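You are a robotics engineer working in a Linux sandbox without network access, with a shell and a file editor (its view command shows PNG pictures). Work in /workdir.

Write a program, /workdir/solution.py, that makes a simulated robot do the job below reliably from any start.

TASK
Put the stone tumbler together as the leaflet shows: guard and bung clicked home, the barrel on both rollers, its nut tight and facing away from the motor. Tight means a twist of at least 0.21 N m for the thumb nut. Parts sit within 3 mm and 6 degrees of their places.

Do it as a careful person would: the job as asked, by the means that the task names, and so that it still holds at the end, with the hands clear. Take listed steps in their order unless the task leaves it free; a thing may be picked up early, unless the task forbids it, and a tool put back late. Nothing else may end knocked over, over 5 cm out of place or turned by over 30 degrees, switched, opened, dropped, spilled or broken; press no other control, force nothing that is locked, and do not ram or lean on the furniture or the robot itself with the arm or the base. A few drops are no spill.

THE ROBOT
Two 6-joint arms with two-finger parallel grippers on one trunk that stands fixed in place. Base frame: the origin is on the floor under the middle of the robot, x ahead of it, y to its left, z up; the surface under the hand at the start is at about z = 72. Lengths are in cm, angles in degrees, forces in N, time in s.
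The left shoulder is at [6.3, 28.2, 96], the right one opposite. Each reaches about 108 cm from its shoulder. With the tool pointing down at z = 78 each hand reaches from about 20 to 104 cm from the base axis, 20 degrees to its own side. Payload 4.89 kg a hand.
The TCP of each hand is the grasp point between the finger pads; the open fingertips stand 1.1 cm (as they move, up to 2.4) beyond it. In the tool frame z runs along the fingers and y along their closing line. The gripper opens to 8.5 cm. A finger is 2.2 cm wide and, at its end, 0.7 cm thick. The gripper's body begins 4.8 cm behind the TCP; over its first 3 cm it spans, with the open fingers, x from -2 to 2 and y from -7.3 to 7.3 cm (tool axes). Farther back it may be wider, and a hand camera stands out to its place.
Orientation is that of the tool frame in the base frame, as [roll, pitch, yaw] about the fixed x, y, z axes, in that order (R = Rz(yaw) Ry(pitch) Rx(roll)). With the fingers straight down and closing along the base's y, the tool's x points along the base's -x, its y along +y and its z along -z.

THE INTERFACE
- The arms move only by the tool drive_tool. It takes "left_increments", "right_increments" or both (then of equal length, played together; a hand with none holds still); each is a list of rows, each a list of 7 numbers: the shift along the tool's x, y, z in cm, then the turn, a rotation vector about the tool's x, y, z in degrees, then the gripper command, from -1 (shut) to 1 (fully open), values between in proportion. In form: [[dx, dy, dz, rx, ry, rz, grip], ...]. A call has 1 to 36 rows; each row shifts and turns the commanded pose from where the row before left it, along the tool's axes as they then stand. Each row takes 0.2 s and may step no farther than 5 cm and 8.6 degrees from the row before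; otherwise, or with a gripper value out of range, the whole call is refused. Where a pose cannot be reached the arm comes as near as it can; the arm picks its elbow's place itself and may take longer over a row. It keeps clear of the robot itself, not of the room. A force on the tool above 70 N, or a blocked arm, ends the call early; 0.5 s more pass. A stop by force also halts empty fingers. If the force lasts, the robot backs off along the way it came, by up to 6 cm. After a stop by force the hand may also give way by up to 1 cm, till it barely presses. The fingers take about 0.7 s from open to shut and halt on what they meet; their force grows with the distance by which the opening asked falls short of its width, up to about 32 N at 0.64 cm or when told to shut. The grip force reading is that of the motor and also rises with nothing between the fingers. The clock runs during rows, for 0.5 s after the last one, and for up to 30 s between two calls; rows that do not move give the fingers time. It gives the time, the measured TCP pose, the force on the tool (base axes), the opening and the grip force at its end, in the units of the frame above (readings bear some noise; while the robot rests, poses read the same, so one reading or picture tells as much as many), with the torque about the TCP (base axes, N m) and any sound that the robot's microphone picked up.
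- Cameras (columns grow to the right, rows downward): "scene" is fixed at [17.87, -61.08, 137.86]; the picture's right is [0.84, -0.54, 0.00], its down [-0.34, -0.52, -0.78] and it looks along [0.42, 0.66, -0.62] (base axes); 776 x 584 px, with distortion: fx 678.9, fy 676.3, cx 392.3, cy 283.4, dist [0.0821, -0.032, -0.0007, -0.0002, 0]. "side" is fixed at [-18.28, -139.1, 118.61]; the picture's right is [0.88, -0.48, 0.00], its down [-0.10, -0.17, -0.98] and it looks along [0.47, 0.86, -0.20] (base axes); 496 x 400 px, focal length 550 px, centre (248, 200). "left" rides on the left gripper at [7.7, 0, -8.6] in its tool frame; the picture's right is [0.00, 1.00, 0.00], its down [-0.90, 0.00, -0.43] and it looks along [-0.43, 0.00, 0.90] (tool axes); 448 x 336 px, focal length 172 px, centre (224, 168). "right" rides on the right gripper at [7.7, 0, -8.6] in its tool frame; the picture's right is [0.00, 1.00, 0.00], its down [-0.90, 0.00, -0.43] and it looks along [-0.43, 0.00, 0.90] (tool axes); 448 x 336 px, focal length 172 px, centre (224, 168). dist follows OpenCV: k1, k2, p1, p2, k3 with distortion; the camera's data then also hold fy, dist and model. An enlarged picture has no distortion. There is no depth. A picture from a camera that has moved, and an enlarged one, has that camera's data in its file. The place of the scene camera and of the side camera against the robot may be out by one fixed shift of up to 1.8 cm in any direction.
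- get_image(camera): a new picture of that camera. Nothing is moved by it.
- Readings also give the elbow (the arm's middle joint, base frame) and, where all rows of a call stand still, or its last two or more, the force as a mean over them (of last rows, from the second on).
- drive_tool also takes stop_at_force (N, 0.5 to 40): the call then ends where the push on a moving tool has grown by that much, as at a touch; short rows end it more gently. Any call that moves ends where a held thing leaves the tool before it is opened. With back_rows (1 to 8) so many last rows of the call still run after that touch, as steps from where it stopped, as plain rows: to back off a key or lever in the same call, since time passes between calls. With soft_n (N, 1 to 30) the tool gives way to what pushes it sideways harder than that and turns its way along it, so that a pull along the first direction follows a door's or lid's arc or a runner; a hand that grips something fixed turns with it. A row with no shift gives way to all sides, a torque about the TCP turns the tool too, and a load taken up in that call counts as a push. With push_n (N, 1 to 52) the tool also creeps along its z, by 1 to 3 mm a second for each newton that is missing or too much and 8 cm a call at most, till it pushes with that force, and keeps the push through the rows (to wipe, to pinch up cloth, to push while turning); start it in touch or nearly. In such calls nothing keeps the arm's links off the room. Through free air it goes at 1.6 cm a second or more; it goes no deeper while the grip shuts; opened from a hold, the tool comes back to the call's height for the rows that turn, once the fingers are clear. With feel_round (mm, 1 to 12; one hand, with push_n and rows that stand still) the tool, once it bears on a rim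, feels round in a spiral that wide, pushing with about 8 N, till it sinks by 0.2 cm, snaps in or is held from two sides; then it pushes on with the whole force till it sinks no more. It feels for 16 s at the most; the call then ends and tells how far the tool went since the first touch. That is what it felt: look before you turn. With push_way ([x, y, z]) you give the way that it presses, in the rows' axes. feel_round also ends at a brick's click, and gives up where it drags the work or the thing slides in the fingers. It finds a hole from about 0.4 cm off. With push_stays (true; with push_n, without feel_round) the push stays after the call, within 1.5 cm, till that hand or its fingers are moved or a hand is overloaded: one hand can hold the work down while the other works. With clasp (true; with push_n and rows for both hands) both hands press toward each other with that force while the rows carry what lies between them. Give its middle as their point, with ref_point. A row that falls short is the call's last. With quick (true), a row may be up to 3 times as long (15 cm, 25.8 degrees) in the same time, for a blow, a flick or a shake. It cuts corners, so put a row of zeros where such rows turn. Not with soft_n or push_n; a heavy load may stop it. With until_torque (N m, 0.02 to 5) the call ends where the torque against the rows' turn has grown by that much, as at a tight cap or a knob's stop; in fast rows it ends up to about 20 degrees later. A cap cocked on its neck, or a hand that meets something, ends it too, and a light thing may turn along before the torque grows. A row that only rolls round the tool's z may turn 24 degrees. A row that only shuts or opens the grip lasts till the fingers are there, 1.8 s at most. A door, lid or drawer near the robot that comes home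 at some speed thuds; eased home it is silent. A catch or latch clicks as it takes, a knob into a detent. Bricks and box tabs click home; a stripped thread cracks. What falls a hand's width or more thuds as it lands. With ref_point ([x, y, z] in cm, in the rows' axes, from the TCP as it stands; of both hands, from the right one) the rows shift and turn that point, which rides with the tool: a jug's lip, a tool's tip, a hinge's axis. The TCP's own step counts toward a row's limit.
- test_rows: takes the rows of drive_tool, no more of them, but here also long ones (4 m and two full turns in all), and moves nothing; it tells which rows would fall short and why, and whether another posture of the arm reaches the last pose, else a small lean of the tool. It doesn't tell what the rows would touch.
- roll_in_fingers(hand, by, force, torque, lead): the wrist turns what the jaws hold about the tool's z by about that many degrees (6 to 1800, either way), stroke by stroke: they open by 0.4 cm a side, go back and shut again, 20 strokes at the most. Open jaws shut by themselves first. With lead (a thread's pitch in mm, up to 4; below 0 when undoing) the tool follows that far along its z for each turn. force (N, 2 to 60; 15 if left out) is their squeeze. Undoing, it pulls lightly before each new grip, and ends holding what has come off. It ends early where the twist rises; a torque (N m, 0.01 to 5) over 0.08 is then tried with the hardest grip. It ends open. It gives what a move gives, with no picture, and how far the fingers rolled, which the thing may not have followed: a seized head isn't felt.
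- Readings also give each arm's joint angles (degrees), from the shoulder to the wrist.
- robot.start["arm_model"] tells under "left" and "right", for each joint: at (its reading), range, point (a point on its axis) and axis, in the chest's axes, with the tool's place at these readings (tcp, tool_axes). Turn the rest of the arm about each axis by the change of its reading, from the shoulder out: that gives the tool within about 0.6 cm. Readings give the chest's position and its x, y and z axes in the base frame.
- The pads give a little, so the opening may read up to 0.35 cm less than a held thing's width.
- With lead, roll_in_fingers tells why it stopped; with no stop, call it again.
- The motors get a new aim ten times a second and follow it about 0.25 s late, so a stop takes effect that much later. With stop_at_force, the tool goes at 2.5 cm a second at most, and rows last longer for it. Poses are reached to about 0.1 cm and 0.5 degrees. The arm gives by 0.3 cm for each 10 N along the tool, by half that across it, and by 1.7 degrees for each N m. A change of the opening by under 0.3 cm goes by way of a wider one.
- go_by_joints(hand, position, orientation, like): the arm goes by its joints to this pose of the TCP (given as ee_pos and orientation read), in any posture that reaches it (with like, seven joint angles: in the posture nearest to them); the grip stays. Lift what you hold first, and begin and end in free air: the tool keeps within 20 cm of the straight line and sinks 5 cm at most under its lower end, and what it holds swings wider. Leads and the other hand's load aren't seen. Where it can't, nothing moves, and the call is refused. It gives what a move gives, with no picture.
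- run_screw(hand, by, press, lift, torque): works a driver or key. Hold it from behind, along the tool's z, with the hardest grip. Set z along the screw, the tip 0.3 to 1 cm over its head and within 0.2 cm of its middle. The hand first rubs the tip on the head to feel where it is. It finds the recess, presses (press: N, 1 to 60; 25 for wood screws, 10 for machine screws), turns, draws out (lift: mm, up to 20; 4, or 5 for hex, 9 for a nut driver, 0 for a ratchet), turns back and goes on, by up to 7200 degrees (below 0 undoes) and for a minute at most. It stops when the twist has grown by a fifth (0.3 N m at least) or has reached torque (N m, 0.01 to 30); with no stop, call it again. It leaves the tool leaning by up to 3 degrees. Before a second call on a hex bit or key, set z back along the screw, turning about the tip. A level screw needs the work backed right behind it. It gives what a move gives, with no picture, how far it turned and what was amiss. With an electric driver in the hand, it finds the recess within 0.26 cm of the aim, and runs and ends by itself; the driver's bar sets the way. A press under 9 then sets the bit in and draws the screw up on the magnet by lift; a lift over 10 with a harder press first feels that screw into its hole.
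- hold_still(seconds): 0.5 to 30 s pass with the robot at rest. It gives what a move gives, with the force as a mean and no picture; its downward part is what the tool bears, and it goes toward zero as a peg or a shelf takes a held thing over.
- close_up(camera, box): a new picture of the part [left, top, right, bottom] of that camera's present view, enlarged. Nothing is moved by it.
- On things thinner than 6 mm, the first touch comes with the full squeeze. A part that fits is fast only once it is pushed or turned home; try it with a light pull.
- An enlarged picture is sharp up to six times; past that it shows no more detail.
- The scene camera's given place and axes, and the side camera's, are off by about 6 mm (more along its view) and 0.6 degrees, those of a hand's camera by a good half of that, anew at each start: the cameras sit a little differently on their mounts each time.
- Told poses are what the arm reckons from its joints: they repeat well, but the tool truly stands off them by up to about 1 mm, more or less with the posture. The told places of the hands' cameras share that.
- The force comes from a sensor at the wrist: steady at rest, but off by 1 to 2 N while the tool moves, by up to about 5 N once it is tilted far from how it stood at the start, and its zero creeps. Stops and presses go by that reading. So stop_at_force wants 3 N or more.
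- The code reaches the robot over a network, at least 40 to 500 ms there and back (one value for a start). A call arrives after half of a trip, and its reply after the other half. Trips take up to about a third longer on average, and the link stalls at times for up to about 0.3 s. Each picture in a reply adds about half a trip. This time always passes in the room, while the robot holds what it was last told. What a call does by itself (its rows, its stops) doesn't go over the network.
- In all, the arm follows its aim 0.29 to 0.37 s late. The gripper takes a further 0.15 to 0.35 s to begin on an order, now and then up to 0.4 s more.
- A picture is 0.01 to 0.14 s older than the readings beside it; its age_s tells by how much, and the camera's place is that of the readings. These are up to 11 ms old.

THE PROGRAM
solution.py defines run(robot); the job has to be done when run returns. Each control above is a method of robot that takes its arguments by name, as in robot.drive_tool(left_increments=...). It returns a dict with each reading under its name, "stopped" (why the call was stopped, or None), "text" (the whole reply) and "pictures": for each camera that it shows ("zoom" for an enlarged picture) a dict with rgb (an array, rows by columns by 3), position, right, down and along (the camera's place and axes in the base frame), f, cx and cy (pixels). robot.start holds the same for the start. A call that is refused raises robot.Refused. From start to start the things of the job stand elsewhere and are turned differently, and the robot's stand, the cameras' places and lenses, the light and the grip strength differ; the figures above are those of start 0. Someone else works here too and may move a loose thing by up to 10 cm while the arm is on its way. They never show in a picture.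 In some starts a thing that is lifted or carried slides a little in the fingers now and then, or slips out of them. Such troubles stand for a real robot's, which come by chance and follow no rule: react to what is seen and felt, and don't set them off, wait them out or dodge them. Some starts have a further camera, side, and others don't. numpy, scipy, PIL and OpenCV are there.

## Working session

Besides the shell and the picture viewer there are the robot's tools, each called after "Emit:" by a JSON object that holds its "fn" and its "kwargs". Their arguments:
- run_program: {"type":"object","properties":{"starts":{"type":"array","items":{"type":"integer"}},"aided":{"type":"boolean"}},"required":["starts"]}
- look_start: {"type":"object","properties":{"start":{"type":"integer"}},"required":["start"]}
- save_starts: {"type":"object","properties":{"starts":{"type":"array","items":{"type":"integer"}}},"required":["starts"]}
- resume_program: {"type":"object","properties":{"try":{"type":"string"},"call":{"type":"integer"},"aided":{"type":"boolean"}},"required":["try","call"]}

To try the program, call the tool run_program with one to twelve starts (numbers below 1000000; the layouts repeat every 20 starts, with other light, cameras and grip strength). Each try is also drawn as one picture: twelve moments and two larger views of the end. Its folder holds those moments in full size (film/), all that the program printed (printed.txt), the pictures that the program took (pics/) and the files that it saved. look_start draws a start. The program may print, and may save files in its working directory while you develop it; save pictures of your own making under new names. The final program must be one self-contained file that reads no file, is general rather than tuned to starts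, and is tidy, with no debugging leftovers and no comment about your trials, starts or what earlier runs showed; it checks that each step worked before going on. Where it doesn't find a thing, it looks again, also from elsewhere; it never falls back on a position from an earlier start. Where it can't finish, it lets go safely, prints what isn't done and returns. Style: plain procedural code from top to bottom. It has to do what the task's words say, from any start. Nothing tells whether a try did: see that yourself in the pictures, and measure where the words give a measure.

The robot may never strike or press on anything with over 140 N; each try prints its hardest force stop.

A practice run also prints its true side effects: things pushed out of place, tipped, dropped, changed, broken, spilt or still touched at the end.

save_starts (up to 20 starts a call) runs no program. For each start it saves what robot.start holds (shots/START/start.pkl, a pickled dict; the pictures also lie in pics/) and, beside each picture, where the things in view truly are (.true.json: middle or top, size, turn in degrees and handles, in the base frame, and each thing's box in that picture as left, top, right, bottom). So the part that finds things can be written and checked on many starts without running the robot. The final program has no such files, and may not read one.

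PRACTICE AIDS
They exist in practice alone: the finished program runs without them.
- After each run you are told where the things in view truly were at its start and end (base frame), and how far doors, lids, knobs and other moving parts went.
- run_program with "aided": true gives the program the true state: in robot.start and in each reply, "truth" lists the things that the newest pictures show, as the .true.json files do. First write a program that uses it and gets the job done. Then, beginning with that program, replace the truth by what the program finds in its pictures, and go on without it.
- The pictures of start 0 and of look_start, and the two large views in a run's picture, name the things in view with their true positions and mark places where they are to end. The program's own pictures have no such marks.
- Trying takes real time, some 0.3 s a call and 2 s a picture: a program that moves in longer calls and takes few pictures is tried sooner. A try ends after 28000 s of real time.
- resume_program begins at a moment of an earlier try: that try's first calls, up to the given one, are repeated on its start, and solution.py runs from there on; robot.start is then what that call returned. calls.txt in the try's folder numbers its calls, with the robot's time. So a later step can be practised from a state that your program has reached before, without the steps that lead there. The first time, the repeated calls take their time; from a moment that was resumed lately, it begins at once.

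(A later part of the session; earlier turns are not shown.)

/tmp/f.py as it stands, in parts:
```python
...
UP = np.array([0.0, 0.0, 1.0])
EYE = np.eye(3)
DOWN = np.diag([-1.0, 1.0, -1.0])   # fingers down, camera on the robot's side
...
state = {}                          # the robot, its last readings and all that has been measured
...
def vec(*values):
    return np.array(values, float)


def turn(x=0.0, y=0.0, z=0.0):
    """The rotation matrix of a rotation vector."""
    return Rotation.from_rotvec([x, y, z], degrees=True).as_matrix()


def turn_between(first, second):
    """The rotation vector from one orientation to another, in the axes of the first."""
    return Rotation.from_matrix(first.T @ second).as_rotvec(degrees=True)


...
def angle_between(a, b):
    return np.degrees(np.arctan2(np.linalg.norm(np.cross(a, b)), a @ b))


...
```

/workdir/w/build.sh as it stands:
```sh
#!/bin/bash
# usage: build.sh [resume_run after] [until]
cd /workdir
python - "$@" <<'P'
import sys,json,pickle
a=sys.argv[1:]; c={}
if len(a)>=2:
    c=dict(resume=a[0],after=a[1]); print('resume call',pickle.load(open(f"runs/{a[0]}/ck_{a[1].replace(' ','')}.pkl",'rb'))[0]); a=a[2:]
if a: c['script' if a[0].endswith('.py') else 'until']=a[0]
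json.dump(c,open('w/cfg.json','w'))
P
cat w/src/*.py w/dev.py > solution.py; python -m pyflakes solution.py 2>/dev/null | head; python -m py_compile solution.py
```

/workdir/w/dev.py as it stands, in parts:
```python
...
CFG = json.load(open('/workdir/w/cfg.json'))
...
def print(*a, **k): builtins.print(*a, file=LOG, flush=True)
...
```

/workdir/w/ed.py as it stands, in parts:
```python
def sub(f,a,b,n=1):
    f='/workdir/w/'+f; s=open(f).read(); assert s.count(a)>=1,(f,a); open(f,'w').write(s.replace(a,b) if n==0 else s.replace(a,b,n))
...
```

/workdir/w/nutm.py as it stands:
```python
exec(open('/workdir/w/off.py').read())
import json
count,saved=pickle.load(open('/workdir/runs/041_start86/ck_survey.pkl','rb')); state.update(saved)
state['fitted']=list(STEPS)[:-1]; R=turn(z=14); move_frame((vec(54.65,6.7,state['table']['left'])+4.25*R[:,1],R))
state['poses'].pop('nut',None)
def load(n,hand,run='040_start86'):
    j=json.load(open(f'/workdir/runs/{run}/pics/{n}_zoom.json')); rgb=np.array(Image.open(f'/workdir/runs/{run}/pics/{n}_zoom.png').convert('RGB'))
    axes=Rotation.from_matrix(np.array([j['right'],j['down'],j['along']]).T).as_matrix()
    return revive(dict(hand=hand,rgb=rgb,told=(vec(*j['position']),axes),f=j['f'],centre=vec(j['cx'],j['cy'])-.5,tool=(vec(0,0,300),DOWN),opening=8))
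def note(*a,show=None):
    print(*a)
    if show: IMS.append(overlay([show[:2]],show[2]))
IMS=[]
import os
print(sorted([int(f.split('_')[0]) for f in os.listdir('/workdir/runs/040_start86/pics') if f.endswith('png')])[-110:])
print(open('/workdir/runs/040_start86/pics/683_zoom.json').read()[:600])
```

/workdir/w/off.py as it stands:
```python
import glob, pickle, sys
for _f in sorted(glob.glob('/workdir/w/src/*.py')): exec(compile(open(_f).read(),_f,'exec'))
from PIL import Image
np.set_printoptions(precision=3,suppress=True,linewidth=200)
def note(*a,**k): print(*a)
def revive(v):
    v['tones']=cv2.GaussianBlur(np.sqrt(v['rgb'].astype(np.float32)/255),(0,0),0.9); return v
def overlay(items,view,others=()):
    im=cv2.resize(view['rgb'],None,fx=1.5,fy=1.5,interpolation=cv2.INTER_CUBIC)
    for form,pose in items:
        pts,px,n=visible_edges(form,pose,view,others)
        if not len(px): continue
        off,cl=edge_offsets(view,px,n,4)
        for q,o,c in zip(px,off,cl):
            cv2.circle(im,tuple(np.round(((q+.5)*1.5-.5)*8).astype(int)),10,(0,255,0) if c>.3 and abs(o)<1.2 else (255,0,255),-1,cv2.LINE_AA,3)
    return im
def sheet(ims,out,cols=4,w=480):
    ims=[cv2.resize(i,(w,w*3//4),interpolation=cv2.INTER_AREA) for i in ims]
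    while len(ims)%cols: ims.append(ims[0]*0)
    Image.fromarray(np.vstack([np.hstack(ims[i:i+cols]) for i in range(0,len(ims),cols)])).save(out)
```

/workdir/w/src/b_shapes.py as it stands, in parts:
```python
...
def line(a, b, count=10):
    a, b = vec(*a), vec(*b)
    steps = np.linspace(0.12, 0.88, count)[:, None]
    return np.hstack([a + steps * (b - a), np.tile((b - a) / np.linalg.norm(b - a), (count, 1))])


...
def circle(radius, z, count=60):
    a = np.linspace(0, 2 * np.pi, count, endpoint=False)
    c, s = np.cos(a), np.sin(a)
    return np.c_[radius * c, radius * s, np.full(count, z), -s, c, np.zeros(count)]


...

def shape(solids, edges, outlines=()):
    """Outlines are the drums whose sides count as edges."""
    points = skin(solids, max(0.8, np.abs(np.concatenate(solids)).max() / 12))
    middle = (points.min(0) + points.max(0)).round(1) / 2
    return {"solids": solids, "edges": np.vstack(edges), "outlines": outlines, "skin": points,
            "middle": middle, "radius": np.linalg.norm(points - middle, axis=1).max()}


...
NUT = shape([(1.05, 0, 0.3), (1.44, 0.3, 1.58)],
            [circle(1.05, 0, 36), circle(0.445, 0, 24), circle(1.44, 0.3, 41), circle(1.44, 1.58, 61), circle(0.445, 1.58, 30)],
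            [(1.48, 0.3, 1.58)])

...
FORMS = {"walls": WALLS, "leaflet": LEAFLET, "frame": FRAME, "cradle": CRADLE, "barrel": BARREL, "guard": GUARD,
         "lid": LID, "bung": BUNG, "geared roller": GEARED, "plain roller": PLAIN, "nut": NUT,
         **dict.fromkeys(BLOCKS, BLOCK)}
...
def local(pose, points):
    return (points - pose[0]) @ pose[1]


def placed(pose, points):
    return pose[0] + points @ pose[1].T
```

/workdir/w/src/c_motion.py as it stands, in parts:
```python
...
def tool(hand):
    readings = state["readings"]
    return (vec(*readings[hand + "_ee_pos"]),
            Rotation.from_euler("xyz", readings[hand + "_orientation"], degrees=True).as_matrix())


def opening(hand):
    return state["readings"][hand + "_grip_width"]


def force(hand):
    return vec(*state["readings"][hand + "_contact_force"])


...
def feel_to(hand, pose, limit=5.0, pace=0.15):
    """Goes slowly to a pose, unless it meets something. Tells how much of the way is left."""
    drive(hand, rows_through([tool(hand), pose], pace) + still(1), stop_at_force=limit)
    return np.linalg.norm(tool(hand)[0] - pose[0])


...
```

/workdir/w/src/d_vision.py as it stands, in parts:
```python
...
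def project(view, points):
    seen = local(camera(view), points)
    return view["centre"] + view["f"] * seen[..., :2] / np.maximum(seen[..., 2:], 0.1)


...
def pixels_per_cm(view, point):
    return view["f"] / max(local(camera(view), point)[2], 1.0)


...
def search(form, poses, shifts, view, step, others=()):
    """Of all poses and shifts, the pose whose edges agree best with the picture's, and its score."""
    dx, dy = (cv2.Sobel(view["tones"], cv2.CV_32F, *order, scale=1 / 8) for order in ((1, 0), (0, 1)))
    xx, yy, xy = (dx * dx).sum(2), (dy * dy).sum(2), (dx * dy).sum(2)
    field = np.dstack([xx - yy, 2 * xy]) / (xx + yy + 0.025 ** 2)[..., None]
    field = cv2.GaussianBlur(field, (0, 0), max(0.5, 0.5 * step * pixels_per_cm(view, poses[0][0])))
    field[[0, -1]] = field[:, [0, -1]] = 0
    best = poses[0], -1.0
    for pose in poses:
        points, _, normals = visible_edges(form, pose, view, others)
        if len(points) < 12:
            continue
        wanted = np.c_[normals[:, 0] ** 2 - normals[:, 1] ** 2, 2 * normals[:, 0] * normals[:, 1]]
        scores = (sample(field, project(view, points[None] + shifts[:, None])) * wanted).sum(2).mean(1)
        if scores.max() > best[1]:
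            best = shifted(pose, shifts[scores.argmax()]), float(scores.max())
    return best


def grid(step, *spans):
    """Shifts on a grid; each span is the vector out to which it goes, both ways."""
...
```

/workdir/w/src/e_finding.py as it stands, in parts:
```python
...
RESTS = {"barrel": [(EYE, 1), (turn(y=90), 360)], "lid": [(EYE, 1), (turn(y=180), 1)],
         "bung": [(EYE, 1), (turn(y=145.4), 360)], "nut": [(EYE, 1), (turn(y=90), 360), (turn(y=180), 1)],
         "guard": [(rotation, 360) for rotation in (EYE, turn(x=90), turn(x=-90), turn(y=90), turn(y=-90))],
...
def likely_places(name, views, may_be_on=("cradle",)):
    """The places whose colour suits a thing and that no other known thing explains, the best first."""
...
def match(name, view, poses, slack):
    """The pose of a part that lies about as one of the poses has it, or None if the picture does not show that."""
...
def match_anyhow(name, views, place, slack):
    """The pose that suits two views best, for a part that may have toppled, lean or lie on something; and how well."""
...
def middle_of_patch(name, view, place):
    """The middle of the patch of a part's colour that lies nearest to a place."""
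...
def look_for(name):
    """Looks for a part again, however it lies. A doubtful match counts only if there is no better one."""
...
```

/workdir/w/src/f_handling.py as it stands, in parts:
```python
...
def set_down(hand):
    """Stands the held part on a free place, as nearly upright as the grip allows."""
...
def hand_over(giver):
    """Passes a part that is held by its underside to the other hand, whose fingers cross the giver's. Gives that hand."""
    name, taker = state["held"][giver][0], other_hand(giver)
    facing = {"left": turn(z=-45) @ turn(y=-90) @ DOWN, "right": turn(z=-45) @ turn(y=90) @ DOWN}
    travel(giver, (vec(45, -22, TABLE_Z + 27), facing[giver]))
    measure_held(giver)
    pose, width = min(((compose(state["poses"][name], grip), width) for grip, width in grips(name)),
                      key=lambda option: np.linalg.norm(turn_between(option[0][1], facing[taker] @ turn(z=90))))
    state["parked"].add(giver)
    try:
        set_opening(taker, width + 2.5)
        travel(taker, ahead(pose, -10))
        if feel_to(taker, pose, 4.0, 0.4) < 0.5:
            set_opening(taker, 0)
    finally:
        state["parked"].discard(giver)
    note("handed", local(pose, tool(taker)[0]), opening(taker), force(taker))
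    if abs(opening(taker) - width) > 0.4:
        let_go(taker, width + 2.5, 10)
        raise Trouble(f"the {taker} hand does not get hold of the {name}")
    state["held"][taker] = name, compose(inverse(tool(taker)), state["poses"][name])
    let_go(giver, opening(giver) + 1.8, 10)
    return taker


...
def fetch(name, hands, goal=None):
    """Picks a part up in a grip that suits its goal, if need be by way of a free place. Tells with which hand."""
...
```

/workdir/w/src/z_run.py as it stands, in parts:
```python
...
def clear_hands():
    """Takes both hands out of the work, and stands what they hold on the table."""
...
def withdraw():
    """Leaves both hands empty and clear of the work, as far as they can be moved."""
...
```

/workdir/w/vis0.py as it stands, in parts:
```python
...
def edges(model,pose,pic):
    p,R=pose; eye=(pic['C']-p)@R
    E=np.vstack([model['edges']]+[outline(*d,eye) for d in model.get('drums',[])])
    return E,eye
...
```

```bash
cd /workdir/w; sed -i '/^import os/,$d' nutm.py; cat >> nutm.py <<'E'
if __name__=='__main__':
  for a,b in ((683,686),(711,714),(883,887)):
    vs=[load(a,'left'),load(b,'left')]
    place=likely_places('nut',vs[:1])[0]; place=vec(*middle_of_patch('nut',vs[0],place)[:2],state['table']['left']); print(place)
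    match_anyhow('nut',vs,place,2.0)
  crop=lambda im:im
  sheet(IMS[:4],'/workdir/w/m1.png',2,672)
E
python nutm.py
```

```text
[35.689  3.067 72.127]
anyhow nut [35.006  2.99  73.566] 89.99999999999984 [0.43]
  second
[35.782  3.164 72.127]
anyhow nut [35.008  3.117 73.41 ] 59.07575673722845 [0.5]
  second
[35.689  3.067 72.127]
anyhow nut [35.86   3.24  72.903] 179.9999999999998 [0.443]
  second
```

View /workdir/w/m1.png

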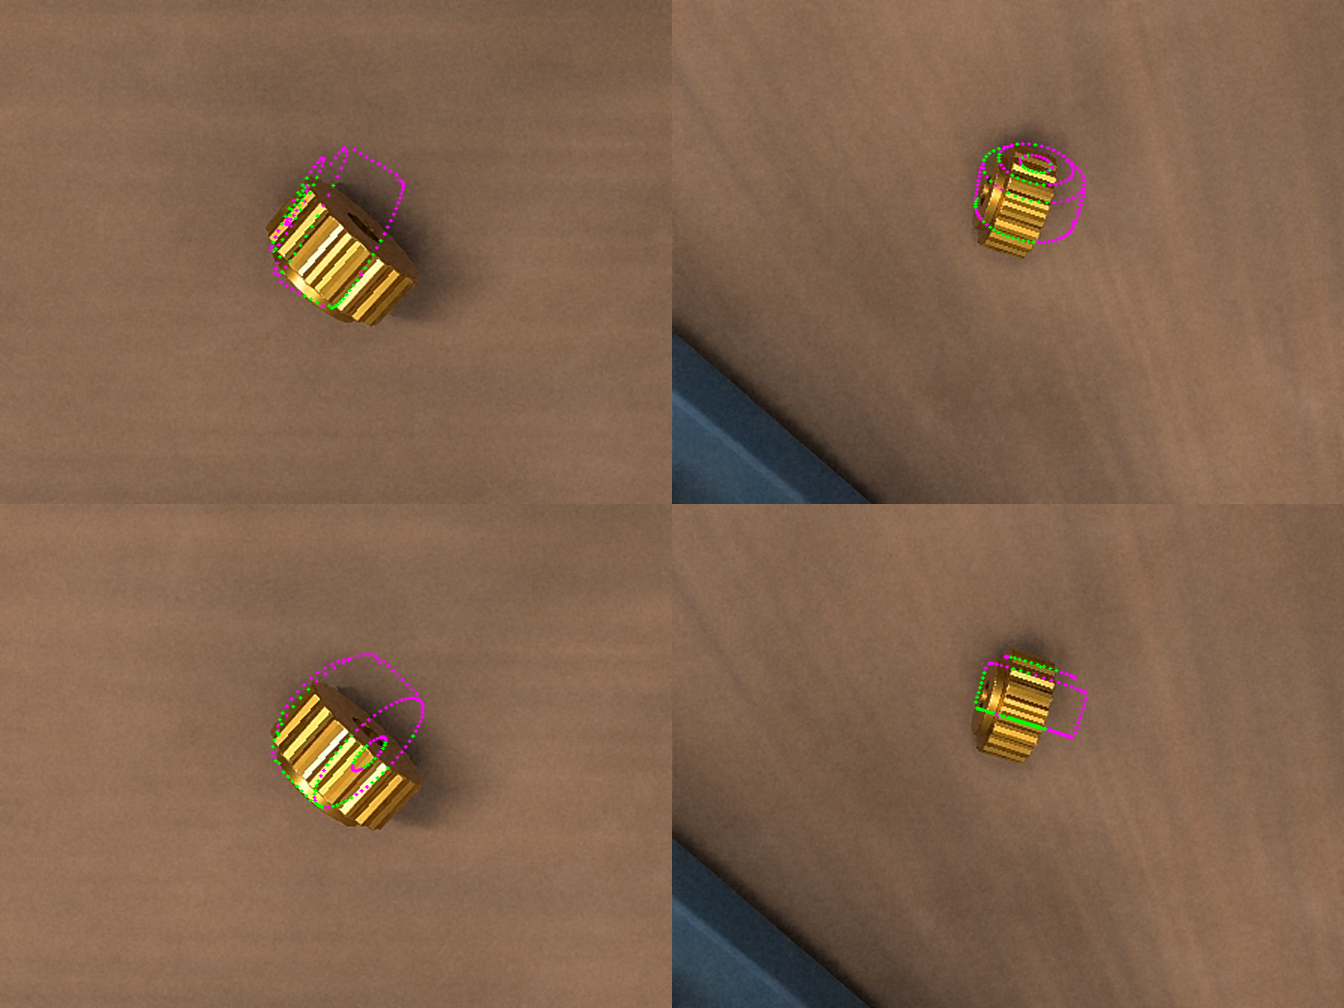

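```bash
cd /workdir/w; cat > nutm2.py <<'E'
__name__='x'
exec(open('/workdir/w/nutm.py').read())
real_search=search
grain=[line((1.445*np.cos(a),1.445*np.sin(a),0.3),(1.445*np.cos(a),1.445*np.sin(a),1.58),int(sys.argv[1])) for a in np.radians(np.arange(0,360,18))]
K=dict(NUT,edges=np.vstack([NUT['edges']]+grain))
def search(form,*a,**k): return real_search(K,*a,**k)
for a,b in ((683,686),(711,714),(883,887),(648,651)):
    vs=[load(a,'left'),load(b,'left')]
    place=likely_places('nut',vs[:1])[0]; place=vec(*middle_of_patch('nut',vs[0],place)[:2],state['table']['left']); print(place)
    pose,share=match_anyhow('nut',vs,place,2.0)
    for v in vs: match('nut',v,[pose],1.0); IMS.pop()
sheet(IMS[:4],'/workdir/w/m1.png',2,672)
E
python nutm2.py 4;  python nutm2.py 7
```

```text
[35.689  3.067 72.127]
anyhow nut [35.638  3.129 73.581] 89.99999999999966 [0.961]
  second
match nut [36.253  2.605 73.582] 139.0472628206379 0.44294046348483057 0.9863945578231292
match nut [36.225  2.616 73.581] 139.08672149606605 0.4567746280583647 0.9555555555555556
[35.782  3.164 72.127]
anyhow nut [35.658  3.11  73.56 ] 89.9999999999996 [0.957]
  second
match nut [36.249  2.583 73.56 ] 139.021652810173 0.4334212167620786 0.9726027397260274
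match nut [36.278  2.589 73.559] 139.12172285084876 0.46404777121498625 0.9407407407407408
[35.689  3.067 72.127]
anyhow nut [35.653  3.12  73.559] 89.99999999999983 [0.957]
  second
match nut [36.257  2.602 73.559] 139.17484078084135 0.43917177816400776 0.9863945578231292
match nut [36.258  2.586 73.559] 139.1421204970752 0.4679147377761627 0.9407407407407408
[35.825  2.933 72.127]
anyhow nut [35.859  2.936 72.896] 179.99999999999991 [0.859]
  second
match nut [35.861  2.948 73.696] 0.0 0.49238575498233084 0.9047619047619048
match nut [35.855  2.897 73.696] 0.0 0.4345943856066727 0.9333333333333333
[35.689  3.067 72.127]
anyhow nut [35.638  3.129 73.581] 89.99999999999966 [0.961]
  second
match nut [36.253  2.605 73.582] 139.0472628206379 0.49132151882245106 0.9863945578231292
match nut [36.225  2.616 73.581] 139.08672149606605 0.5101020708007453 0.9555555555555556
[35.782  3.164 72.127]
anyhow nut [35.658  3.11  73.56 ] 89.9999999999996 [0.957]
  second
match nut [36.249  2.583 73.56 ] 139.021652810173 0.4833728767497492 0.9726027397260274
match nut [36.278  2.589 73.559] 139.12172285084876 0.5162504142317292 0.9407407407407408
[35.689  3.067 72.127]
anyhow nut [35.653  3.12  73.559] 89.99999999999983 [0.957]
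  second
match nut [36.257  2.602 73.559] 139.17484078084135 0.49189642255408467 0.9863945578231292
match nut [36.258  2.586 73.559] 139.1421204970752 0.5240297974073115 0.9407407407407408
[35.825  2.933 72.127]
anyhow nut [35.859  2.936 72.896] 179.99999999999991 [0.859]
  second
match nut [35.861  2.948 73.696] 0.0 0.4851936113629962 0.9047619047619048
match nut [35.855  2.897 73.696] 0.0 0.4078595055667642 0.9333333333333333
```

View /workdir/w/m1.png

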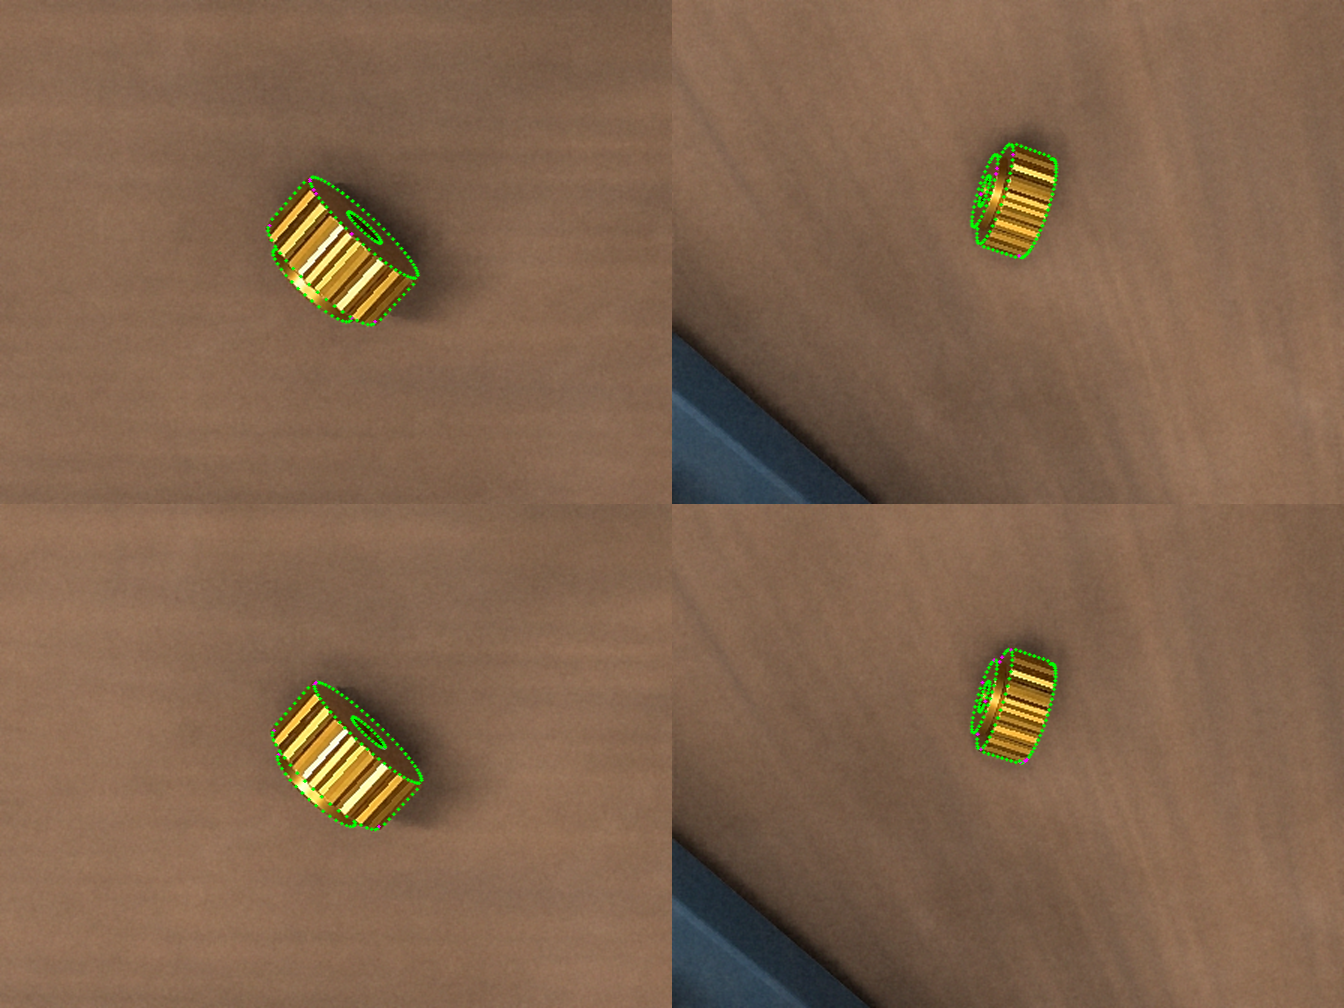

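```bash
cd /workdir/w; cat > e1.py <<'E'
exec(open('ed.py').read())
sub('b_shapes.py','''def shape(solids, edges, outlines=()):
    """Outlines are the drums whose sides count as edges."""''','''def shape(solids, edges, outlines=(), grain=()):
    """Outlines are the drums whose sides count as edges; the grain is lines of which only the direction is known."""''')
sub('b_shapes.py','''"outlines": outlines, "skin": points,''','''"outlines": outlines, "grain": grain, "skin": points,''')
sub('b_shapes.py','''            [(1.48, 0.3, 1.58)])''','''            [(1.48, 0.3, 1.58)], [line((x, y, 0.3), (x, y, 1.58), 4) for x, y in circle(1.445, 0, 20)[:, :2]])''')
sub('d_vision.py','''    best = poses[0], -1.0
''','''    form, best = dict(form, edges=np.vstack([form["edges"], *form["grain"]])), (poses[0], -1.0)
''')
E
cat ed.py; python e1.py; cat > nutb.py <<'E'
exec(open('/workdir/w/off.py').read())
rng=np.random.default_rng(0); res={}
for f in sorted(glob.glob('/workdir/runs/0[234]*/ov/*.pkl')):
    d=pickle.load(open(f,'rb')); it=d['items']
    if len(it)<2 or it[1]!='nut' or it[0] not in('held','match','sight') or float(it[-1])<.6: continue
    state.update(d['state']); v=revive(d['view']); pose=d['pose']
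    if it[0]=='held':
        x,y,z=v['tool'][1].T; sh=grid(0.1,1.4*x,0.1*y,1.4*z) if 1 else None; key='held'+('L' if z[2]>-.5 else 'D'); step=.1
    elif it[0]=='match': step=.16; sh=grid(step,2*EYE[0],2*EYE[1]); key='match'
    else: step=.1; sh=grid(0.1,*0.3*pose[1].T[:2],pose[1][:,2]); key='sight'
    out=[]
    for form in (dict(NUT,grain=()),NUT):
        p,s=search(form,[pose],sh,v,step); out+=[np.linalg.norm(project(v,p[0])-project(v,pose[0]))/pixels_per_cm(v,pose[0]),s]
    res.setdefault(key,[]).append(out)
for k,a in res.items():
    a=np.array(a); print(k,len(a),'off>.15:',(a[:,0]>.15).sum(),(a[:,2]>.15).sum(),'mean',a.mean(0),'min score',a[:,1].min(),a[:,3].min())
E
python nutb.py
```

```text
def sub(f,a,b,n=1):
    f='/workdir/w/'+f; s=open(f).read(); assert s.count(a)>=1,(f,a); open(f,'w').write(s.replace(a,b) if n==0 else s.replace(a,b,n))
def between(f,a,b,new):
    f='/workdir/w/'+f; s=open(f).read(); i=s.index(a); j=s.index(b,i) if b else len(s); open(f,'w').write(s[:i]+new+s[j:])
match 104 off>.15: 0 0 mean [0.    0.346 0.    0.346] min score 0.23465736979013288 0.23465736979013288
heldL 21 off>.15: 0 0 mean [0.008 0.335 0.008 0.335] min score 0.30762624196223576 0.30762624196223576
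sight 12 off>.15: 0 0 mean [0.002 0.343 0.002 0.343] min score 0.31962292480718124 0.31962292480718124Traceback (most recent call last):
  File "/workdir/w/e1.py", line 2, in <module>
    sub('b_shapes.py','''def shape(solids, edges, outlines=()):
    ~~~^^^^^^^^^^^^^^^^^^^^^^^^^^^^^^^^^^^^^^^^^^^^^^^^^^^^^^^^
        """Outlines are the drums whose sides count as edges."""''','''def shape(solids, edges, outlines=(), grain=()):
        ^^^^^^^^^^^^^^^^^^^^^^^^^^^^^^^^^^^^^^^^^^^^^^^^^^^^^^^^^^^^^^^^^^^^^^^^^^^^^^^^^^^^^^^^^^^^^^^^^^^^^^^^^^^^^^^
        """Outlines are the drums whose sides count as edges; the grain is lines of which only the direction is known."""''')
        ^^^^^^^^^^^^^^^^^^^^^^^^^^^^^^^^^^^^^^^^^^^^^^^^^^^^^^^^^^^^^^^^^^^^^^^^^^^^^^^^^^^^^^^^^^^^^^^^^^^^^^^^^^^^^^^^^^^^^
  File "<string>", line 2, in sub
FileNotFoundError: [Errno 2] No such file or directory: '/workdir/w/b_shapes.py'
```

```bash
cd /workdir/w; sed -i "s#f='/workdir/w/'+f#f='/workdir/w/'+(f if '/' in f or f=='dev.py' else 'src/'+f)#" ed.py; python e1.py; python nutb.py
```

```text
match 104 off>.15: 0 0 mean [0.    0.346 0.    0.307] min score 0.23465736979013288 0.21494633248554412
heldL 21 off>.15: 0 0 mean [0.008 0.335 0.008 0.332] min score 0.30762624196223576 0.29300257586643463
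sight 12 off>.15: 0 0 mean [0.002 0.343 0.007 0.303] min score 0.31962292480718124 0.281711370417902
```

```bash
cd /workdir/w; cat > invert.py <<'E'
# dev: turn parts on their backs, then have the program find and right them
for name in CFG.get('parts', ['nut', 'bung', 'lid']):
    try:
        hand = fetch(name, ['right'])
        real_grips = grips; grips = underside_grips
        try: hand = hand_over(hand)
        finally: grips = real_grips
        print('INVERTED', name, 'in', hand, opening(hand), state['readings'][hand + '_finger_force'])
        real_landing = landing
        def landing(name, in_hand, width):
            points = placed(in_hand, FORMS[name]['skin']) @ DOWN.T
            return (-vec(*points.mean(0)[:2], points[:, 2].min()), DOWN), 180
        try: set_down(hand)
        finally: landing = real_landing
        clear_hands(); c0 = state['robot'].count
        look_for(name); print('FOUND', state['poses'][name][0], state['poses'][name][1][2, 2])
        hand = fetch(name, ['right'])
        print('RESULT', name, 'held again', round(angle_between(tool(hand)[1][:, 2], -UP)), state['robot'].count - c0)
        set_down(hand); look_for(name)
    except Trouble as e:
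        print('RESULT', name, 'trouble', e)
    withdraw()
E
./build.sh /workdir/w/invert.py; cat cfg.json
```

```text
{"script": "/workdir/w/invert.py"}
```

Emit:
{"fn": "run_program", "kwargs": {"starts": [61,63,66], "aided": true}}

```text
start 61: the program ran to its end; ended at 1056 s after 458 calls; force stops 0; side effects: none; picture: runs/042_start61/film.png
truly, at the start (base frame, cm): bearing block middle [37.6, 13.7, 73.4], turned 71.0 degrees; bearing block middle [60.5, -17.8, 73.4], turned 135.0 degrees; bearing block middle [31.1, 15.7, 73.4], turned -168.0 degrees; bearing block middle [28.0, -2.0, 73.4], turned -109.0 degrees; geared roller middle [59.3, 40.4, 74.5], turned -111.0 degrees; plain roller middle [58.1, 34.0, 74.5], turned -111.0 degrees; tumbler barrel middle [29.3, -21.6, 77.0], turned -172.0 degrees; barrel lid middle [53.4, -32.0, 73.2], turned -114.0 degrees; gear guard middle [69.4, 13.4, 75.3], turned -179.0 degrees; rubber bung middle [41.3, -22.8, 73.7], turned 87.0 degrees; thumb nut middle [57.1, -12.8, 72.8], turned 143.0 degrees; roller cradle middle [59.3, 37.1, 73.2], turned -111.0 degrees; tumbler frame middle [56.5, 6.3, 76.7], turned -90.0 degrees; leaflet middle [82.9, 4.0, 85.3], turned -90.0 degrees
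truly, at the end (base frame, cm): bearing block middle [37.6, 13.7, 73.4], turned 71.0 degrees; bearing block middle [60.5, -17.8, 73.4], turned 135.0 degrees; bearing block middle [31.1, 15.7, 73.4], turned -168.0 degrees; bearing block middle [28.0, -2.0, 73.4], turned -109.0 degrees; geared roller middle [59.3, 40.4, 74.5], turned -111.0 degrees; plain roller middle [58.1, 34.0, 74.5], turned -111.0 degrees; tumbler barrel middle [29.3, -21.6, 77.0], turned -172.0 degrees; barrel lid middle [44.1, -34.0, 73.2], turned -115.0 degrees; gear guard middle [69.4, 13.4, 75.3], turned -179.0 degrees; rubber bung middle [46.1, -18.0, 73.7], turned -20.0 degrees; thumb nut middle [38.1, -7.9, 72.8], turned 38.0 degrees; marble sample middle [39.0, -60.0, 72.8], turned -86.0 degrees; marble sample middle [46.5, -60.0, 72.8], turned -95.0 degrees; sample mailer left inner wall middle [29.5, -68.3, 72.1], turned to 0.0 degrees (shut 90.0, open 0.0); marble sample middle [54.0, -60.0, 72.8], turned -87.0 degrees; sample mailer left wall top middle [29.5, -71.5, 72.1], turned to 0.0 degrees (shut 90.0, open 0.0)
truly, parts that move: sample mailer left inner wall turns from 90 (shut) to 0 (open) degrees: 0 at the start, 0 to 0 on the way, 0 at the end; sample mailer left wall top turns from 90 (shut) to 0 (open) degrees: 0 at the start, 0 to 0 on the way, 0 at the end
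NOT DONE 458 calls 710 s

start 63: the program ran to its end; ended at 979 s after 530 calls; force stops 0; side effects: none; picture: runs/042_start63/film.png
truly, at the start (base frame, cm): bearing block middle [38.6, -2.2, 73.4], turned -71.0 degrees; bearing block middle [44.5, -14.8, 73.4], turned -105.0 degrees; bearing block middle [44.9, -1.2, 73.4], turned -153.0 degrees; bearing block middle [50.3, 10.4, 73.4], turned -83.0 degrees; geared roller middle [65.4, 27.3, 74.5], turned -101.0 degrees; plain roller middle [65.3, 20.8, 74.5], turned -101.0 degrees; tumbler barrel middle [67.5, -21.2, 77.0], turned 78.0 degrees; barrel lid middle [53.0, -41.1, 73.2], turned 37.0 degrees; gear guard middle [66.1, 36.6, 75.3], turned 153.0 degrees; rubber bung middle [55.2, -20.1, 73.7], turned -146.0 degrees; thumb nut middle [50.0, -10.4, 72.8], turned 129.0 degrees; roller cradle middle [65.9, 24.0, 73.2], turned -101.0 degrees; tumbler frame middle [61.5, 1.3, 76.7], turned -90.0 degrees; leaflet middle [84.2, -9.3, 85.3], turned -91.0 degrees
truly, at the end (base frame, cm): bearing block middle [38.6, -2.2, 73.4], turned -71.0 degrees; bearing block middle [44.5, -14.8, 73.4], turned -105.0 degrees; bearing block middle [44.9, -1.2, 73.4], turned -153.0 degrees; bearing block middle [50.3, 10.4, 73.4], turned -83.0 degrees; geared roller middle [65.4, 27.3, 74.5], turned -101.0 degrees; plain roller middle [65.3, 20.8, 74.5], turned -101.0 degrees; tumbler barrel middle [67.5, -21.2, 77.0], turned 78.0 degrees; barrel lid middle [54.0, -23.8, 73.2], turned 51.0 degrees; gear guard middle [66.1, 36.6, 75.3], turned 153.0 degrees; rubber bung middle [37.8, 16.0, 73.7], turned 71.0 degrees; thumb nut middle [44.1, -28.0, 72.8], turned 53.0 degrees; marble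 sample middle [44.0, -65.0, 72.8], turned -86.0 degrees; marble sample middle [51.5, -65.0, 72.8], turned -95.0 degrees; sample mailer left inner wall middle [34.5, -73.3, 72.1], turned to 0.0 degrees (shut 90.0, open 0.0); sample mailer left wall top middle [34.5, -76.5, 72.1], turned to 0.0 degrees (shut 90.0, open 0.0); marble sample middle [59.0, -65.0, 72.8], turned -87.0 degrees
truly, parts that move: sample mailer left inner wall turns from 90 (shut) to 0 (open) degrees: 0 at the start, 0 to 0 on the way, 0 at the end; sample mailer left wall top turns from 90 (shut) to 0 (open) degrees: 0 at the start, 0 to 0 on the way, 0 at the end
NOT DONE 530 calls 697 s

start 66: the program ran to its end; ended at 924 s after 455 calls; force stops 0; side effects: none; picture: runs/042_start66/film.png
truly, at the start (base frame, cm): bearing block middle [41.9, -1.0, 73.4], turned -80.0 degrees; bearing block middle [43.8, -7.9, 73.4], turned 145.0 degrees; bearing block middle [66.5, 3.3, 73.4], turned 114.0 degrees; bearing block middle [35.8, 6.3, 73.4], turned -18.0 degrees; geared roller middle [57.4, 42.8, 74.5], turned -92.0 degrees; plain roller middle [58.3, 36.3, 74.5], turned -92.0 degrees; tumbler barrel middle [54.6, -11.0, 77.0], turned 153.0 degrees; barrel lid middle [48.7, -25.5, 73.2], turned -143.0 degrees; gear guard middle [43.7, 24.8, 75.3], turned -48.0 degrees; rubber bung middle [30.5, -6.5, 73.7], turned 169.0 degrees; thumb nut middle [65.1, -13.5, 72.8], turned -61.0 degrees; roller cradle middle [58.4, 39.6, 73.2], turned -92.0 degrees; leaflet middle [79.6, 10.3, 85.3], turned -91.0 degrees; tumbler frame middle [56.5, 11.3, 76.7], turned -90.0 degrees
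truly, at the end (base frame, cm): bearing block middle [41.9, -1.0, 73.4], turned -80.0 degrees; bearing block middle [43.8, -7.9, 73.4], turned 145.0 degrees; bearing block middle [66.5, 3.3, 73.4], turned 114.0 degrees; bearing block middle [35.8, 6.3, 73.4], turned -18.0 degrees; geared roller middle [57.4, 42.8, 74.5], turned -92.0 degrees; plain roller middle [58.3, 36.3, 74.5], turned -92.0 degrees; tumbler barrel middle [54.6, -11.0, 77.0], turned 153.0 degrees; barrel lid middle [50.0, -32.2, 73.2], turned -143.0 degrees; gear guard middle [43.7, 24.8, 75.3], turned -48.0 degrees; rubber bung middle [36.0, -18.0, 73.7], turned 72.0 degrees; thumb nut middle [35.9, -32.1, 72.8], turned 120.0 degrees; marble sample middle [39.0, -55.0, 72.8], turned -86.0 degrees; marble sample middle [46.5, -55.0, 72.8], turned -95.0 degrees; sample mailer left inner wall middle [29.5, -63.3, 72.1], turned to 0.0 degrees (shut 90.0, open 0.0); sample mailer left wall top middle [29.5, -66.5, 72.1], turned to 0.0 degrees (shut 90.0, open 0.0); marble sample middle [54.0, -55.0, 72.8], turned -87.0 degrees
truly, parts that move: sample mailer left inner wall turns from 90 (shut) to 0 (open) degrees: 0 at the start, 0 to 0 on the way, 0 at the end; sample mailer left wall top turns from 90 (shut) to 0 (open) degrees: 0 at the start, 0 to 0 on the way, 0 at the end
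NOT DONE 455 calls 654 s
```

```bash
cd /workdir; for s in 61 63 66; do echo == $s; sed -n '/survey done/,$p' runs/042_start$s/log.txt | grep -v "second\|options\|\] match" | cut -c1-170; done
```

```text
== 61
== survey done at call 109, clock 229.5 real 148
[127] gripped nut 2.95 2.90 37.40 0.00
[133] held nut [-0.08 -0.04  0.06] [-0.    0.01 -0.  ] 0.96
[140] handed [0.1  0.04 0.1 ] 2.95 [0.6 5.4 4.9]
INVERTED nut in left 2.95 37.6
[148] set down nut [ 0.1  -0.12 -0.22] 0.00 0
[167] anyhow nut [38.03 -8.26 72.87] 180.00 [0.83]
FOUND [38.03 -8.26 73.67] -1.0
[185] gripped nut 2.95 2.90 37.90 0.00
[191] held nut [0.01 0.   0.01] [-0.01 -0.01 -0.  ] 0.86
[198] handed [ 0.01  0.03 -0.04] 2.95 [ 0.7  3.7 -2. ]
[207] set down nut [-0.01 -0.1  -0.2 ] 0.11 0
[220] anyhow nut [37.86 -8.18 72.79] 0.66 [0.91]
[237] gripped nut 2.95 2.90 37.70 0.66
RESULT nut held again 1 81
[241] set down nut [ 0.05  0.01 -0.12] 0.14 0
[256] anyhow nut [38.   -8.01 72.89] 0.00 [0.84]
[282] gripped bung 1.80 1.80 38.00 0.00
[287] held bung [-0.12 -0.1   0.1 ] [ 0.  0. -0.] 0.89
[295] handed [ 0.03 -0.05 -0.03] 7.72 [0.9 5.5 4.2]
INVERTED bung in left 7.72 38.2
[303] set down bung [ 0.07  0.07 -0.18] 0.00 0
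[320] anyhow bung [ 45.98 -18.02  73.73] 179.75 [0.93]
FOUND [ 45.97 -18.02  75.48] -0.9999903209398264
[338] gripped bung 7.72 7.76 38.10 0.25
[343] held bung [-0.04 -0.05  0.02] [ 0.01 -0.01  0.  ] 0.86
[350] handed [ 0.02 -0.02  0.05] 1.80 [ 0.6  1.9 -4.9]
[359] set down bung [ 0.01  0.09 -0.06] 0.00 0
[372] anyhow bung [ 45.87 -17.87  73.84] 0.00 [0.9]
[388] gripped bung 1.80 1.80 37.60 0.00
RESULT bung held again 0 79
[392] set down bung [ 0.03 -0.02 -0.01] 0.20 0
[405] anyhow bung [ 46.   -18.06  73.83] 0.00 [0.86]
[427] gripped lid 3.55 3.56 38.00 0.00
[432] held lid [-0.08 -0.08  0.11] [0.03 0.08 0.  ] 0.84
[438] handed [ 0.04 -0.03 -9.74] 3.00 [1.2 5.6 4.2]
RESULT lid trouble the left hand does not get hold of the lid
[449] set down lid [ 0.13 -0.01 -0.14] 0.08 0
== 63
== survey done at call 112, clock 209.0 real 141
[130] gripped nut 2.97 2.90 35.70 0.00
[135] held nut [-0.16 -0.08  0.18] [-0. -0.  0.] 0.88
[142] handed [-0.03 -0.02  0.06] 2.97 [ 0.  -2.1  4.9]
INVERTED nut in left 2.97 35.6
[150] set down nut [-0.01 -0.    0.04] 0.00 0
[169] anyhow nut [ 35.76 -21.98  72.74] 179.44 [0.9]
FOUND [ 35.75 -21.98  73.54] -0.9999516978490005
[184] gripped nut 2.97 2.90 35.80 0.56
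[189] held nut [-0.   -0.05 -0.04] [ 0.01 -0.    0.  ] 0.95
[196] handed [ 0.   -0.02  0.08] 2.97 [ 2.9 -3.1 -2.6]
[205] set down nut [ 0.1  -0.03 -0.11] 0.05 0
[218] anyhow nut [ 43.9  -28.    72.91] 0.00 [0.84]
[235] gripped nut 2.97 2.90 35.80 0.00
RESULT nut held again 0 77
[239] set down nut [ 0.01 -0.04 -0.  ] 0.40 0
[252] anyhow nut [ 43.98 -28.06  72.91] 0.00 [0.83]
[278] gripped bung 1.80 1.80 35.80 0.00
[283] held bung [-0.13 -0.05  0.16] [-0.01  0.01  0.  ] 0.87
[290] handed [ 0.03  0.01 -0.01] 7.72 [ 0.2 -2.3  6.2]
INVERTED bung in left 7.72 35.5
[298] set down bung [-0.04  0.05 -0.04] 0.00 0
[315] anyhow bung [38.04 15.97 73.72] 152.16 [0.67]
FOUND [37.22 15.92 75.27] -0.8842367374610791
[317]      TRUTH bung  off [-0.24  0.03 -0.02] at [37.8, 16.0, 73.7] yaw 71.0 tilt 180 (believed 152)
[330] anyhow bung [37.82 15.99 75.27] 2.90 [0.67]
[332]      TRUTH bung  off [-0.02  0.01 -1.57] at [37.8, 16.0, 73.7] yaw 71.0 tilt 180 (believed 3)
[347] anyhow bung [37.82 15.99 75.3 ] 2.92 [0.68]
[371] anyhow bung [38.07 15.97 73.73] 152.23 [0.68]
[373]      TRUTH bung  off [-0.27  0.03 -0.03] at [37.8, 16.0, 73.7] yaw 71.0 tilt 180 (believed 152)
[386] anyhow bung [37.8 16.  75.3] 2.77 [0.67]
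[388]      TRUTH bung  off [-0.   0.  -1.6] at [37.8, 16.0, 73.7] yaw 71.0 tilt 180 (believed 3)
[410] anyhow bung [37.82 16.   75.3 ] 2.78 [0.68]
[434] anyhow bung [38.04 15.97 73.79] 151.12 [0.69]
[436]      TRUTH bung  off [-0.24  0.03 -0.09] at [37.8, 16.0, 73.7] yaw 71.0 tilt 180 (believed 151)
[449] anyhow bung [37.83 15.96 75.38] 0.69 [0.69]
[450]      TRUTH bung  off [-0.03  0.04 -1.68] at [37.8, 16.0, 73.7] yaw 71.0 tilt 180 (believed 1)
[475] anyhow bung [37.82 15.95 73.72] 179.44 [0.92]
RESULT bung trouble the bung could not be picked up
[476]      TRUTH bung  off [-0.02  0.05 -0.02] at [37.8, 16.0, 73.7] yaw 71.0 tilt 180 (believed 179)
[497] gripped lid 3.56 3.56 36.00 0.00
[503] held lid [-0.12 -0.08  0.12] [-0.   0.1  0. ] 0.91
[509] handed [-0.01  0.08 -9.61] 2.93 [ 0.1 -2.4  3. ]
RESULT lid trouble the left hand does not get hold of the lid
[521] set down lid [ 0.02  0.12 -0.16] 0.10 0
== 66
== survey done at call 109, clock 202.3 real 135
[127] gripped nut 2.88 2.90 34.90 0.00
[133] held nut [-0.16 -0.08  0.  ] [-0. -0.  0.] 0.93
[140] handed [-0.04 -0.04  0.04] 2.88 [ 1.4 -1.8  0.9]
INVERTED nut in left 2.88 34.8
[148] set down nut [ 0.07 -0.08 -0.12] 0.00 0
[167] anyhow nut [ 36.12 -20.21  72.82] 180.00 [0.78]
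FOUND [ 36.12 -20.21  73.62] -1.0
[185] gripped nut 2.88 2.90 34.60 0.00
[190] held nut [0.06 0.04 0.06] [-0.02 -0.   -0.  ] 0.88
[197] handed [ 0.02 -0.03  0.1 ] 2.88 [ 0.2 -3.1  1.7]
[206] set down nut [ 0.08 -0.08 -0.05] 0.42 0
[219] anyhow nut [ 36.26 -32.2   72.68] 1.66 [0.86]
[234] gripped nut 3.00 2.90 35.40 1.66
RESULT nut held again 1 78
[238] set down nut [ 0.   -0.08 -0.16] 0.40 0
[251] anyhow nut [ 35.92 -32.19  72.84] 0.00 [0.79]
[278] gripped bung 1.81 1.80 34.80 0.00
[284] held bung [-0.03  0.06 -0.02] [0.07 0.03 0.  ] 0.91
[291] handed [ 0.01  0.   -0.14] 7.71 [ 0.8 -1.5  0.1]
INVERTED bung in left 7.71 34.1
[299] set down bung [-0.02 -0.01 -0.09] 0.00 0
[316] anyhow bung [ 36.03 -18.12  73.66] 179.14 [0.91]
FOUND [ 36.04 -18.09  75.41] -0.9998863337689099
[334] gripped bung 7.71 7.76 34.80 0.86
[339] held bung [ 0.01 -0.03  0.1 ] [-0.    0.01  0.  ] 0.88
[346] handed [0.   0.08 0.05] 1.81 [ 0.3 -2.6  0.9]
[355] set down bung [ 0.01 -0.04  0.08] 0.05 0
[368] anyhow bung [ 36.14 -18.1   73.78] 0.00 [0.85]
[385] gripped bung 1.81 1.80 34.80 0.00
RESULT bung held again 0 80
[389] set down bung [-0.02  0.   -0.03] 0.00 0
[402] anyhow bung [ 36.05 -18.14  73.78] 0.00 [0.84]
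[424] gripped lid 3.56 3.56 35.40 0.00
[429] held lid [ 0.08 -0.02 -0.02] [0.03 0.15 0.  ] 0.84
[435] handed [ 0.04  0.03 -9.47] 2.93 [ 1.5 -1.5 -0.1]
RESULT lid trouble the left hand does not get hold of the lid
[446] set down lid [-0.06 -0.15 -0.01] 0.15 0
```

```bash
cd /workdir; sed -n '428,442p' runs/042_start61/calls.txt; ls runs/042_start61/film; grep -n "\[43[0-9]\]" runs/042_start61/log.txt | cut -c1-250; sed -n '186,199p' runs/042_start61/calls.txt
```

```text
428 969.1 s drive_tool
429 977.2 s drive_tool
430 977.5 s close_up
431 979.9 s drive_tool
432 980.2 s close_up
433 983.9 s drive_tool
434 985.4 s drive_tool
435 993.7 s drive_tool
436 995.9 s drive_tool
437 997.5 s drive_tool
438 999.1 s drive_tool
439 1000.4 s drive_tool
440 1001.8 s drive_tool
441 1004.4 s drive_tool
442 1006.0 s drive_tool
00_0s.png
01_43s.png
02_73s.png
03_115s.png
04_176s.png
05_256s.png
06_331s.png
07_469s.png
08_647s.png
09_846s.png
10_940s.png
11_1056s.png
91:[432] options [0.84 0.83 0.83 0.84 0.83 0.83]
92:[432] held lid [-0.08 -0.08  0.11] [0.03 0.08 0.  ] 0.84
93:[438] handed [ 0.04 -0.03 -9.74] 3.00 [1.2 5.6 4.2]
186 415.5 s drive_tool
187 423.7 s drive_tool
188 424.9 s drive_tool
189 425.2 s close_up
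190 427.5 s drive_tool
191 427.9 s close_up
192 431.3 s drive_tool
193 432.7 s drive_tool
194 440.9 s drive_tool
195 442.5 s drive_tool
196 449.3 s drive_tool
197 451.8 s drive_tool
198 453.2 s drive_tool
199 454.9 s drive_tool
```

```bash
cd /workdir/w; cat > e1.py <<'E'
exec(open('ed.py').read())
sub('e_finding.py','"bung": [(EYE, 1), (turn(y=145.4), 360)], "nut"','"bung": [(EYE, 1), (turn(y=145.4), 360), (turn(y=180), 1)],\n         "nut"')
sub('f_handling.py','''        if feel_to(taker, pose, 4.0, 0.4) < 0.5:
''','''        note("taker", local(pose, tool(taker)[0]), turn_between(pose[1], tool(taker)[1]), state["readings"][taker + "_joint angles"], state["readings"]["text"][-300:])
        if feel_to(taker, pose, 4.0, 0.4) < 0.5:
''')
sub('f_handling.py','opening(taker), force(taker))','opening(taker), force(taker), state["readings"]["stopped"])')
E
python e1.py; sed -i "s/CFG.get('parts', \['nut', 'bung', 'lid'\])/CFG.get('parts', ['lid'])/" invert.py; ./build.sh 042_start61 survey /workdir/w/invert.py
```

```text
resume call 109
```

Emit:
{"fn": "resume_program", "kwargs": {"try": "042_start61", "call": 109, "aided": true}}

```text
start 61: the program ran to its end; ended at 354 s after 49 calls; force stops 0; side effects: none; picture: runs/043_start61/film.png
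truly, at the start (base frame, cm): bearing block middle [37.6, 13.7, 73.4], turned 71.0 degrees; bearing block middle [60.5, -17.8, 73.4], turned 135.0 degrees; bearing block middle [31.1, 15.7, 73.4], turned -168.0 degrees; bearing block middle [28.0, -2.0, 73.4], turned -109.0 degrees; geared roller middle [59.3, 40.4, 74.5], turned -111.0 degrees; plain roller middle [58.1, 34.0, 74.5], turned -111.0 degrees; tumbler barrel middle [29.3, -21.6, 77.0], turned -172.0 degrees; barrel lid middle [53.4, -32.0, 73.2], turned -114.0 degrees; gear guard middle [69.4, 13.4, 75.3], turned -179.0 degrees; rubber bung middle [41.3, -22.8, 73.7], turned 87.0 degrees; thumb nut middle [57.1, -12.8, 72.8], turned 143.0 degrees; roller cradle middle [59.3, 37.1, 73.2], turned -111.0 degrees; tumbler frame middle [56.5, 6.3, 76.7], turned -90.0 degrees; leaflet middle [82.9, 4.0, 85.3], turned -90.0 degrees
truly, at the end (base frame, cm): bearing block middle [37.6, 13.7, 73.4], turned 71.0 degrees; bearing block middle [60.5, -17.8, 73.4], turned 135.0 degrees; bearing block middle [31.1, 15.7, 73.4], turned -168.0 degrees; bearing block middle [28.0, -2.0, 73.4], turned -109.0 degrees; geared roller middle [59.3, 40.4, 74.5], turned -111.0 degrees; plain roller middle [58.1, 34.0, 74.5], turned -111.0 degrees; tumbler barrel middle [29.3, -21.6, 77.0], turned -172.0 degrees; barrel lid middle [54.0, -29.8, 73.2], turned -114.0 degrees; gear guard middle [69.4, 13.4, 75.3], turned -179.0 degrees; rubber bung middle [41.3, -22.8, 73.7], turned 87.0 degrees; thumb nut middle [57.1, -12.8, 72.8], turned 143.0 degrees; marble sample middle [39.0, -60.0, 72.8], turned -86.0 degrees; marble sample middle [46.5, -60.0, 72.8], turned -95.0 degrees; sample mailer left inner wall middle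 [29.5, -68.3, 72.1], turned to 0.0 degrees (shut 90.0, open 0.0); marble sample middle [54.0, -60.0, 72.8], turned -87.0 degrees; sample mailer left wall top middle [29.5, -71.5, 72.1], turned to 0.0 degrees (shut 90.0, open 0.0)
truly, parts that move: sample mailer left inner wall turns from 90 (shut) to 0 (open) degrees: 0 at the start, 0 to 0 on the way, 0 at the end; sample mailer left wall top turns from 90 (shut) to 0 (open) degrees: 0 at the start, 0 to 0 on the way, 0 at the end
NOT DONE 158 calls 198 s
```

```bash
cd /workdir; grep -v "second\|options\|\] match" runs/043_start61/log.txt | cut -c1-700
```

```text
[114]      FRAME [56.5, 6.3, 76.7] -90.0
[127] gripped lid 3.55 3.56 37.70 0.00
[132] held lid [-0.08 -0.05  0.11] [-0.    0.07 -0.  ] 0.83
[137] taker [ 0.02 -0.07 -9.99] [2.93 0.01 0.2 ] [52.8, 46.7, 0.0, 131.4, 265.3, 97.8, -89.5] rip_width: 3.55 | right_finger_force: 38.1 | right_joint angles: [-9.3, 30.6, 0.0, 96.5, 37.1, 54.3, 0.0] | right_elbow: [27.49, -44.81, 132.6] | left joints allow a turn about the tool's z of: [80.0, -260.0] | chest position: [0.01, -0.02, 96.0] | chest axes: [[1.0, 0.0, 0.0], [0.0, 1.0, 0.0], [0.0, 0.0, 1.0]]
[138] handed [ 0.04 -0.08 -9.65] 2.95 [1.1 4.6 4.8] None
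RESULT lid trouble the left hand does not get hold of the lid
[149] set down lid [-0.04  0.12 -0.11] 0.03 0
```

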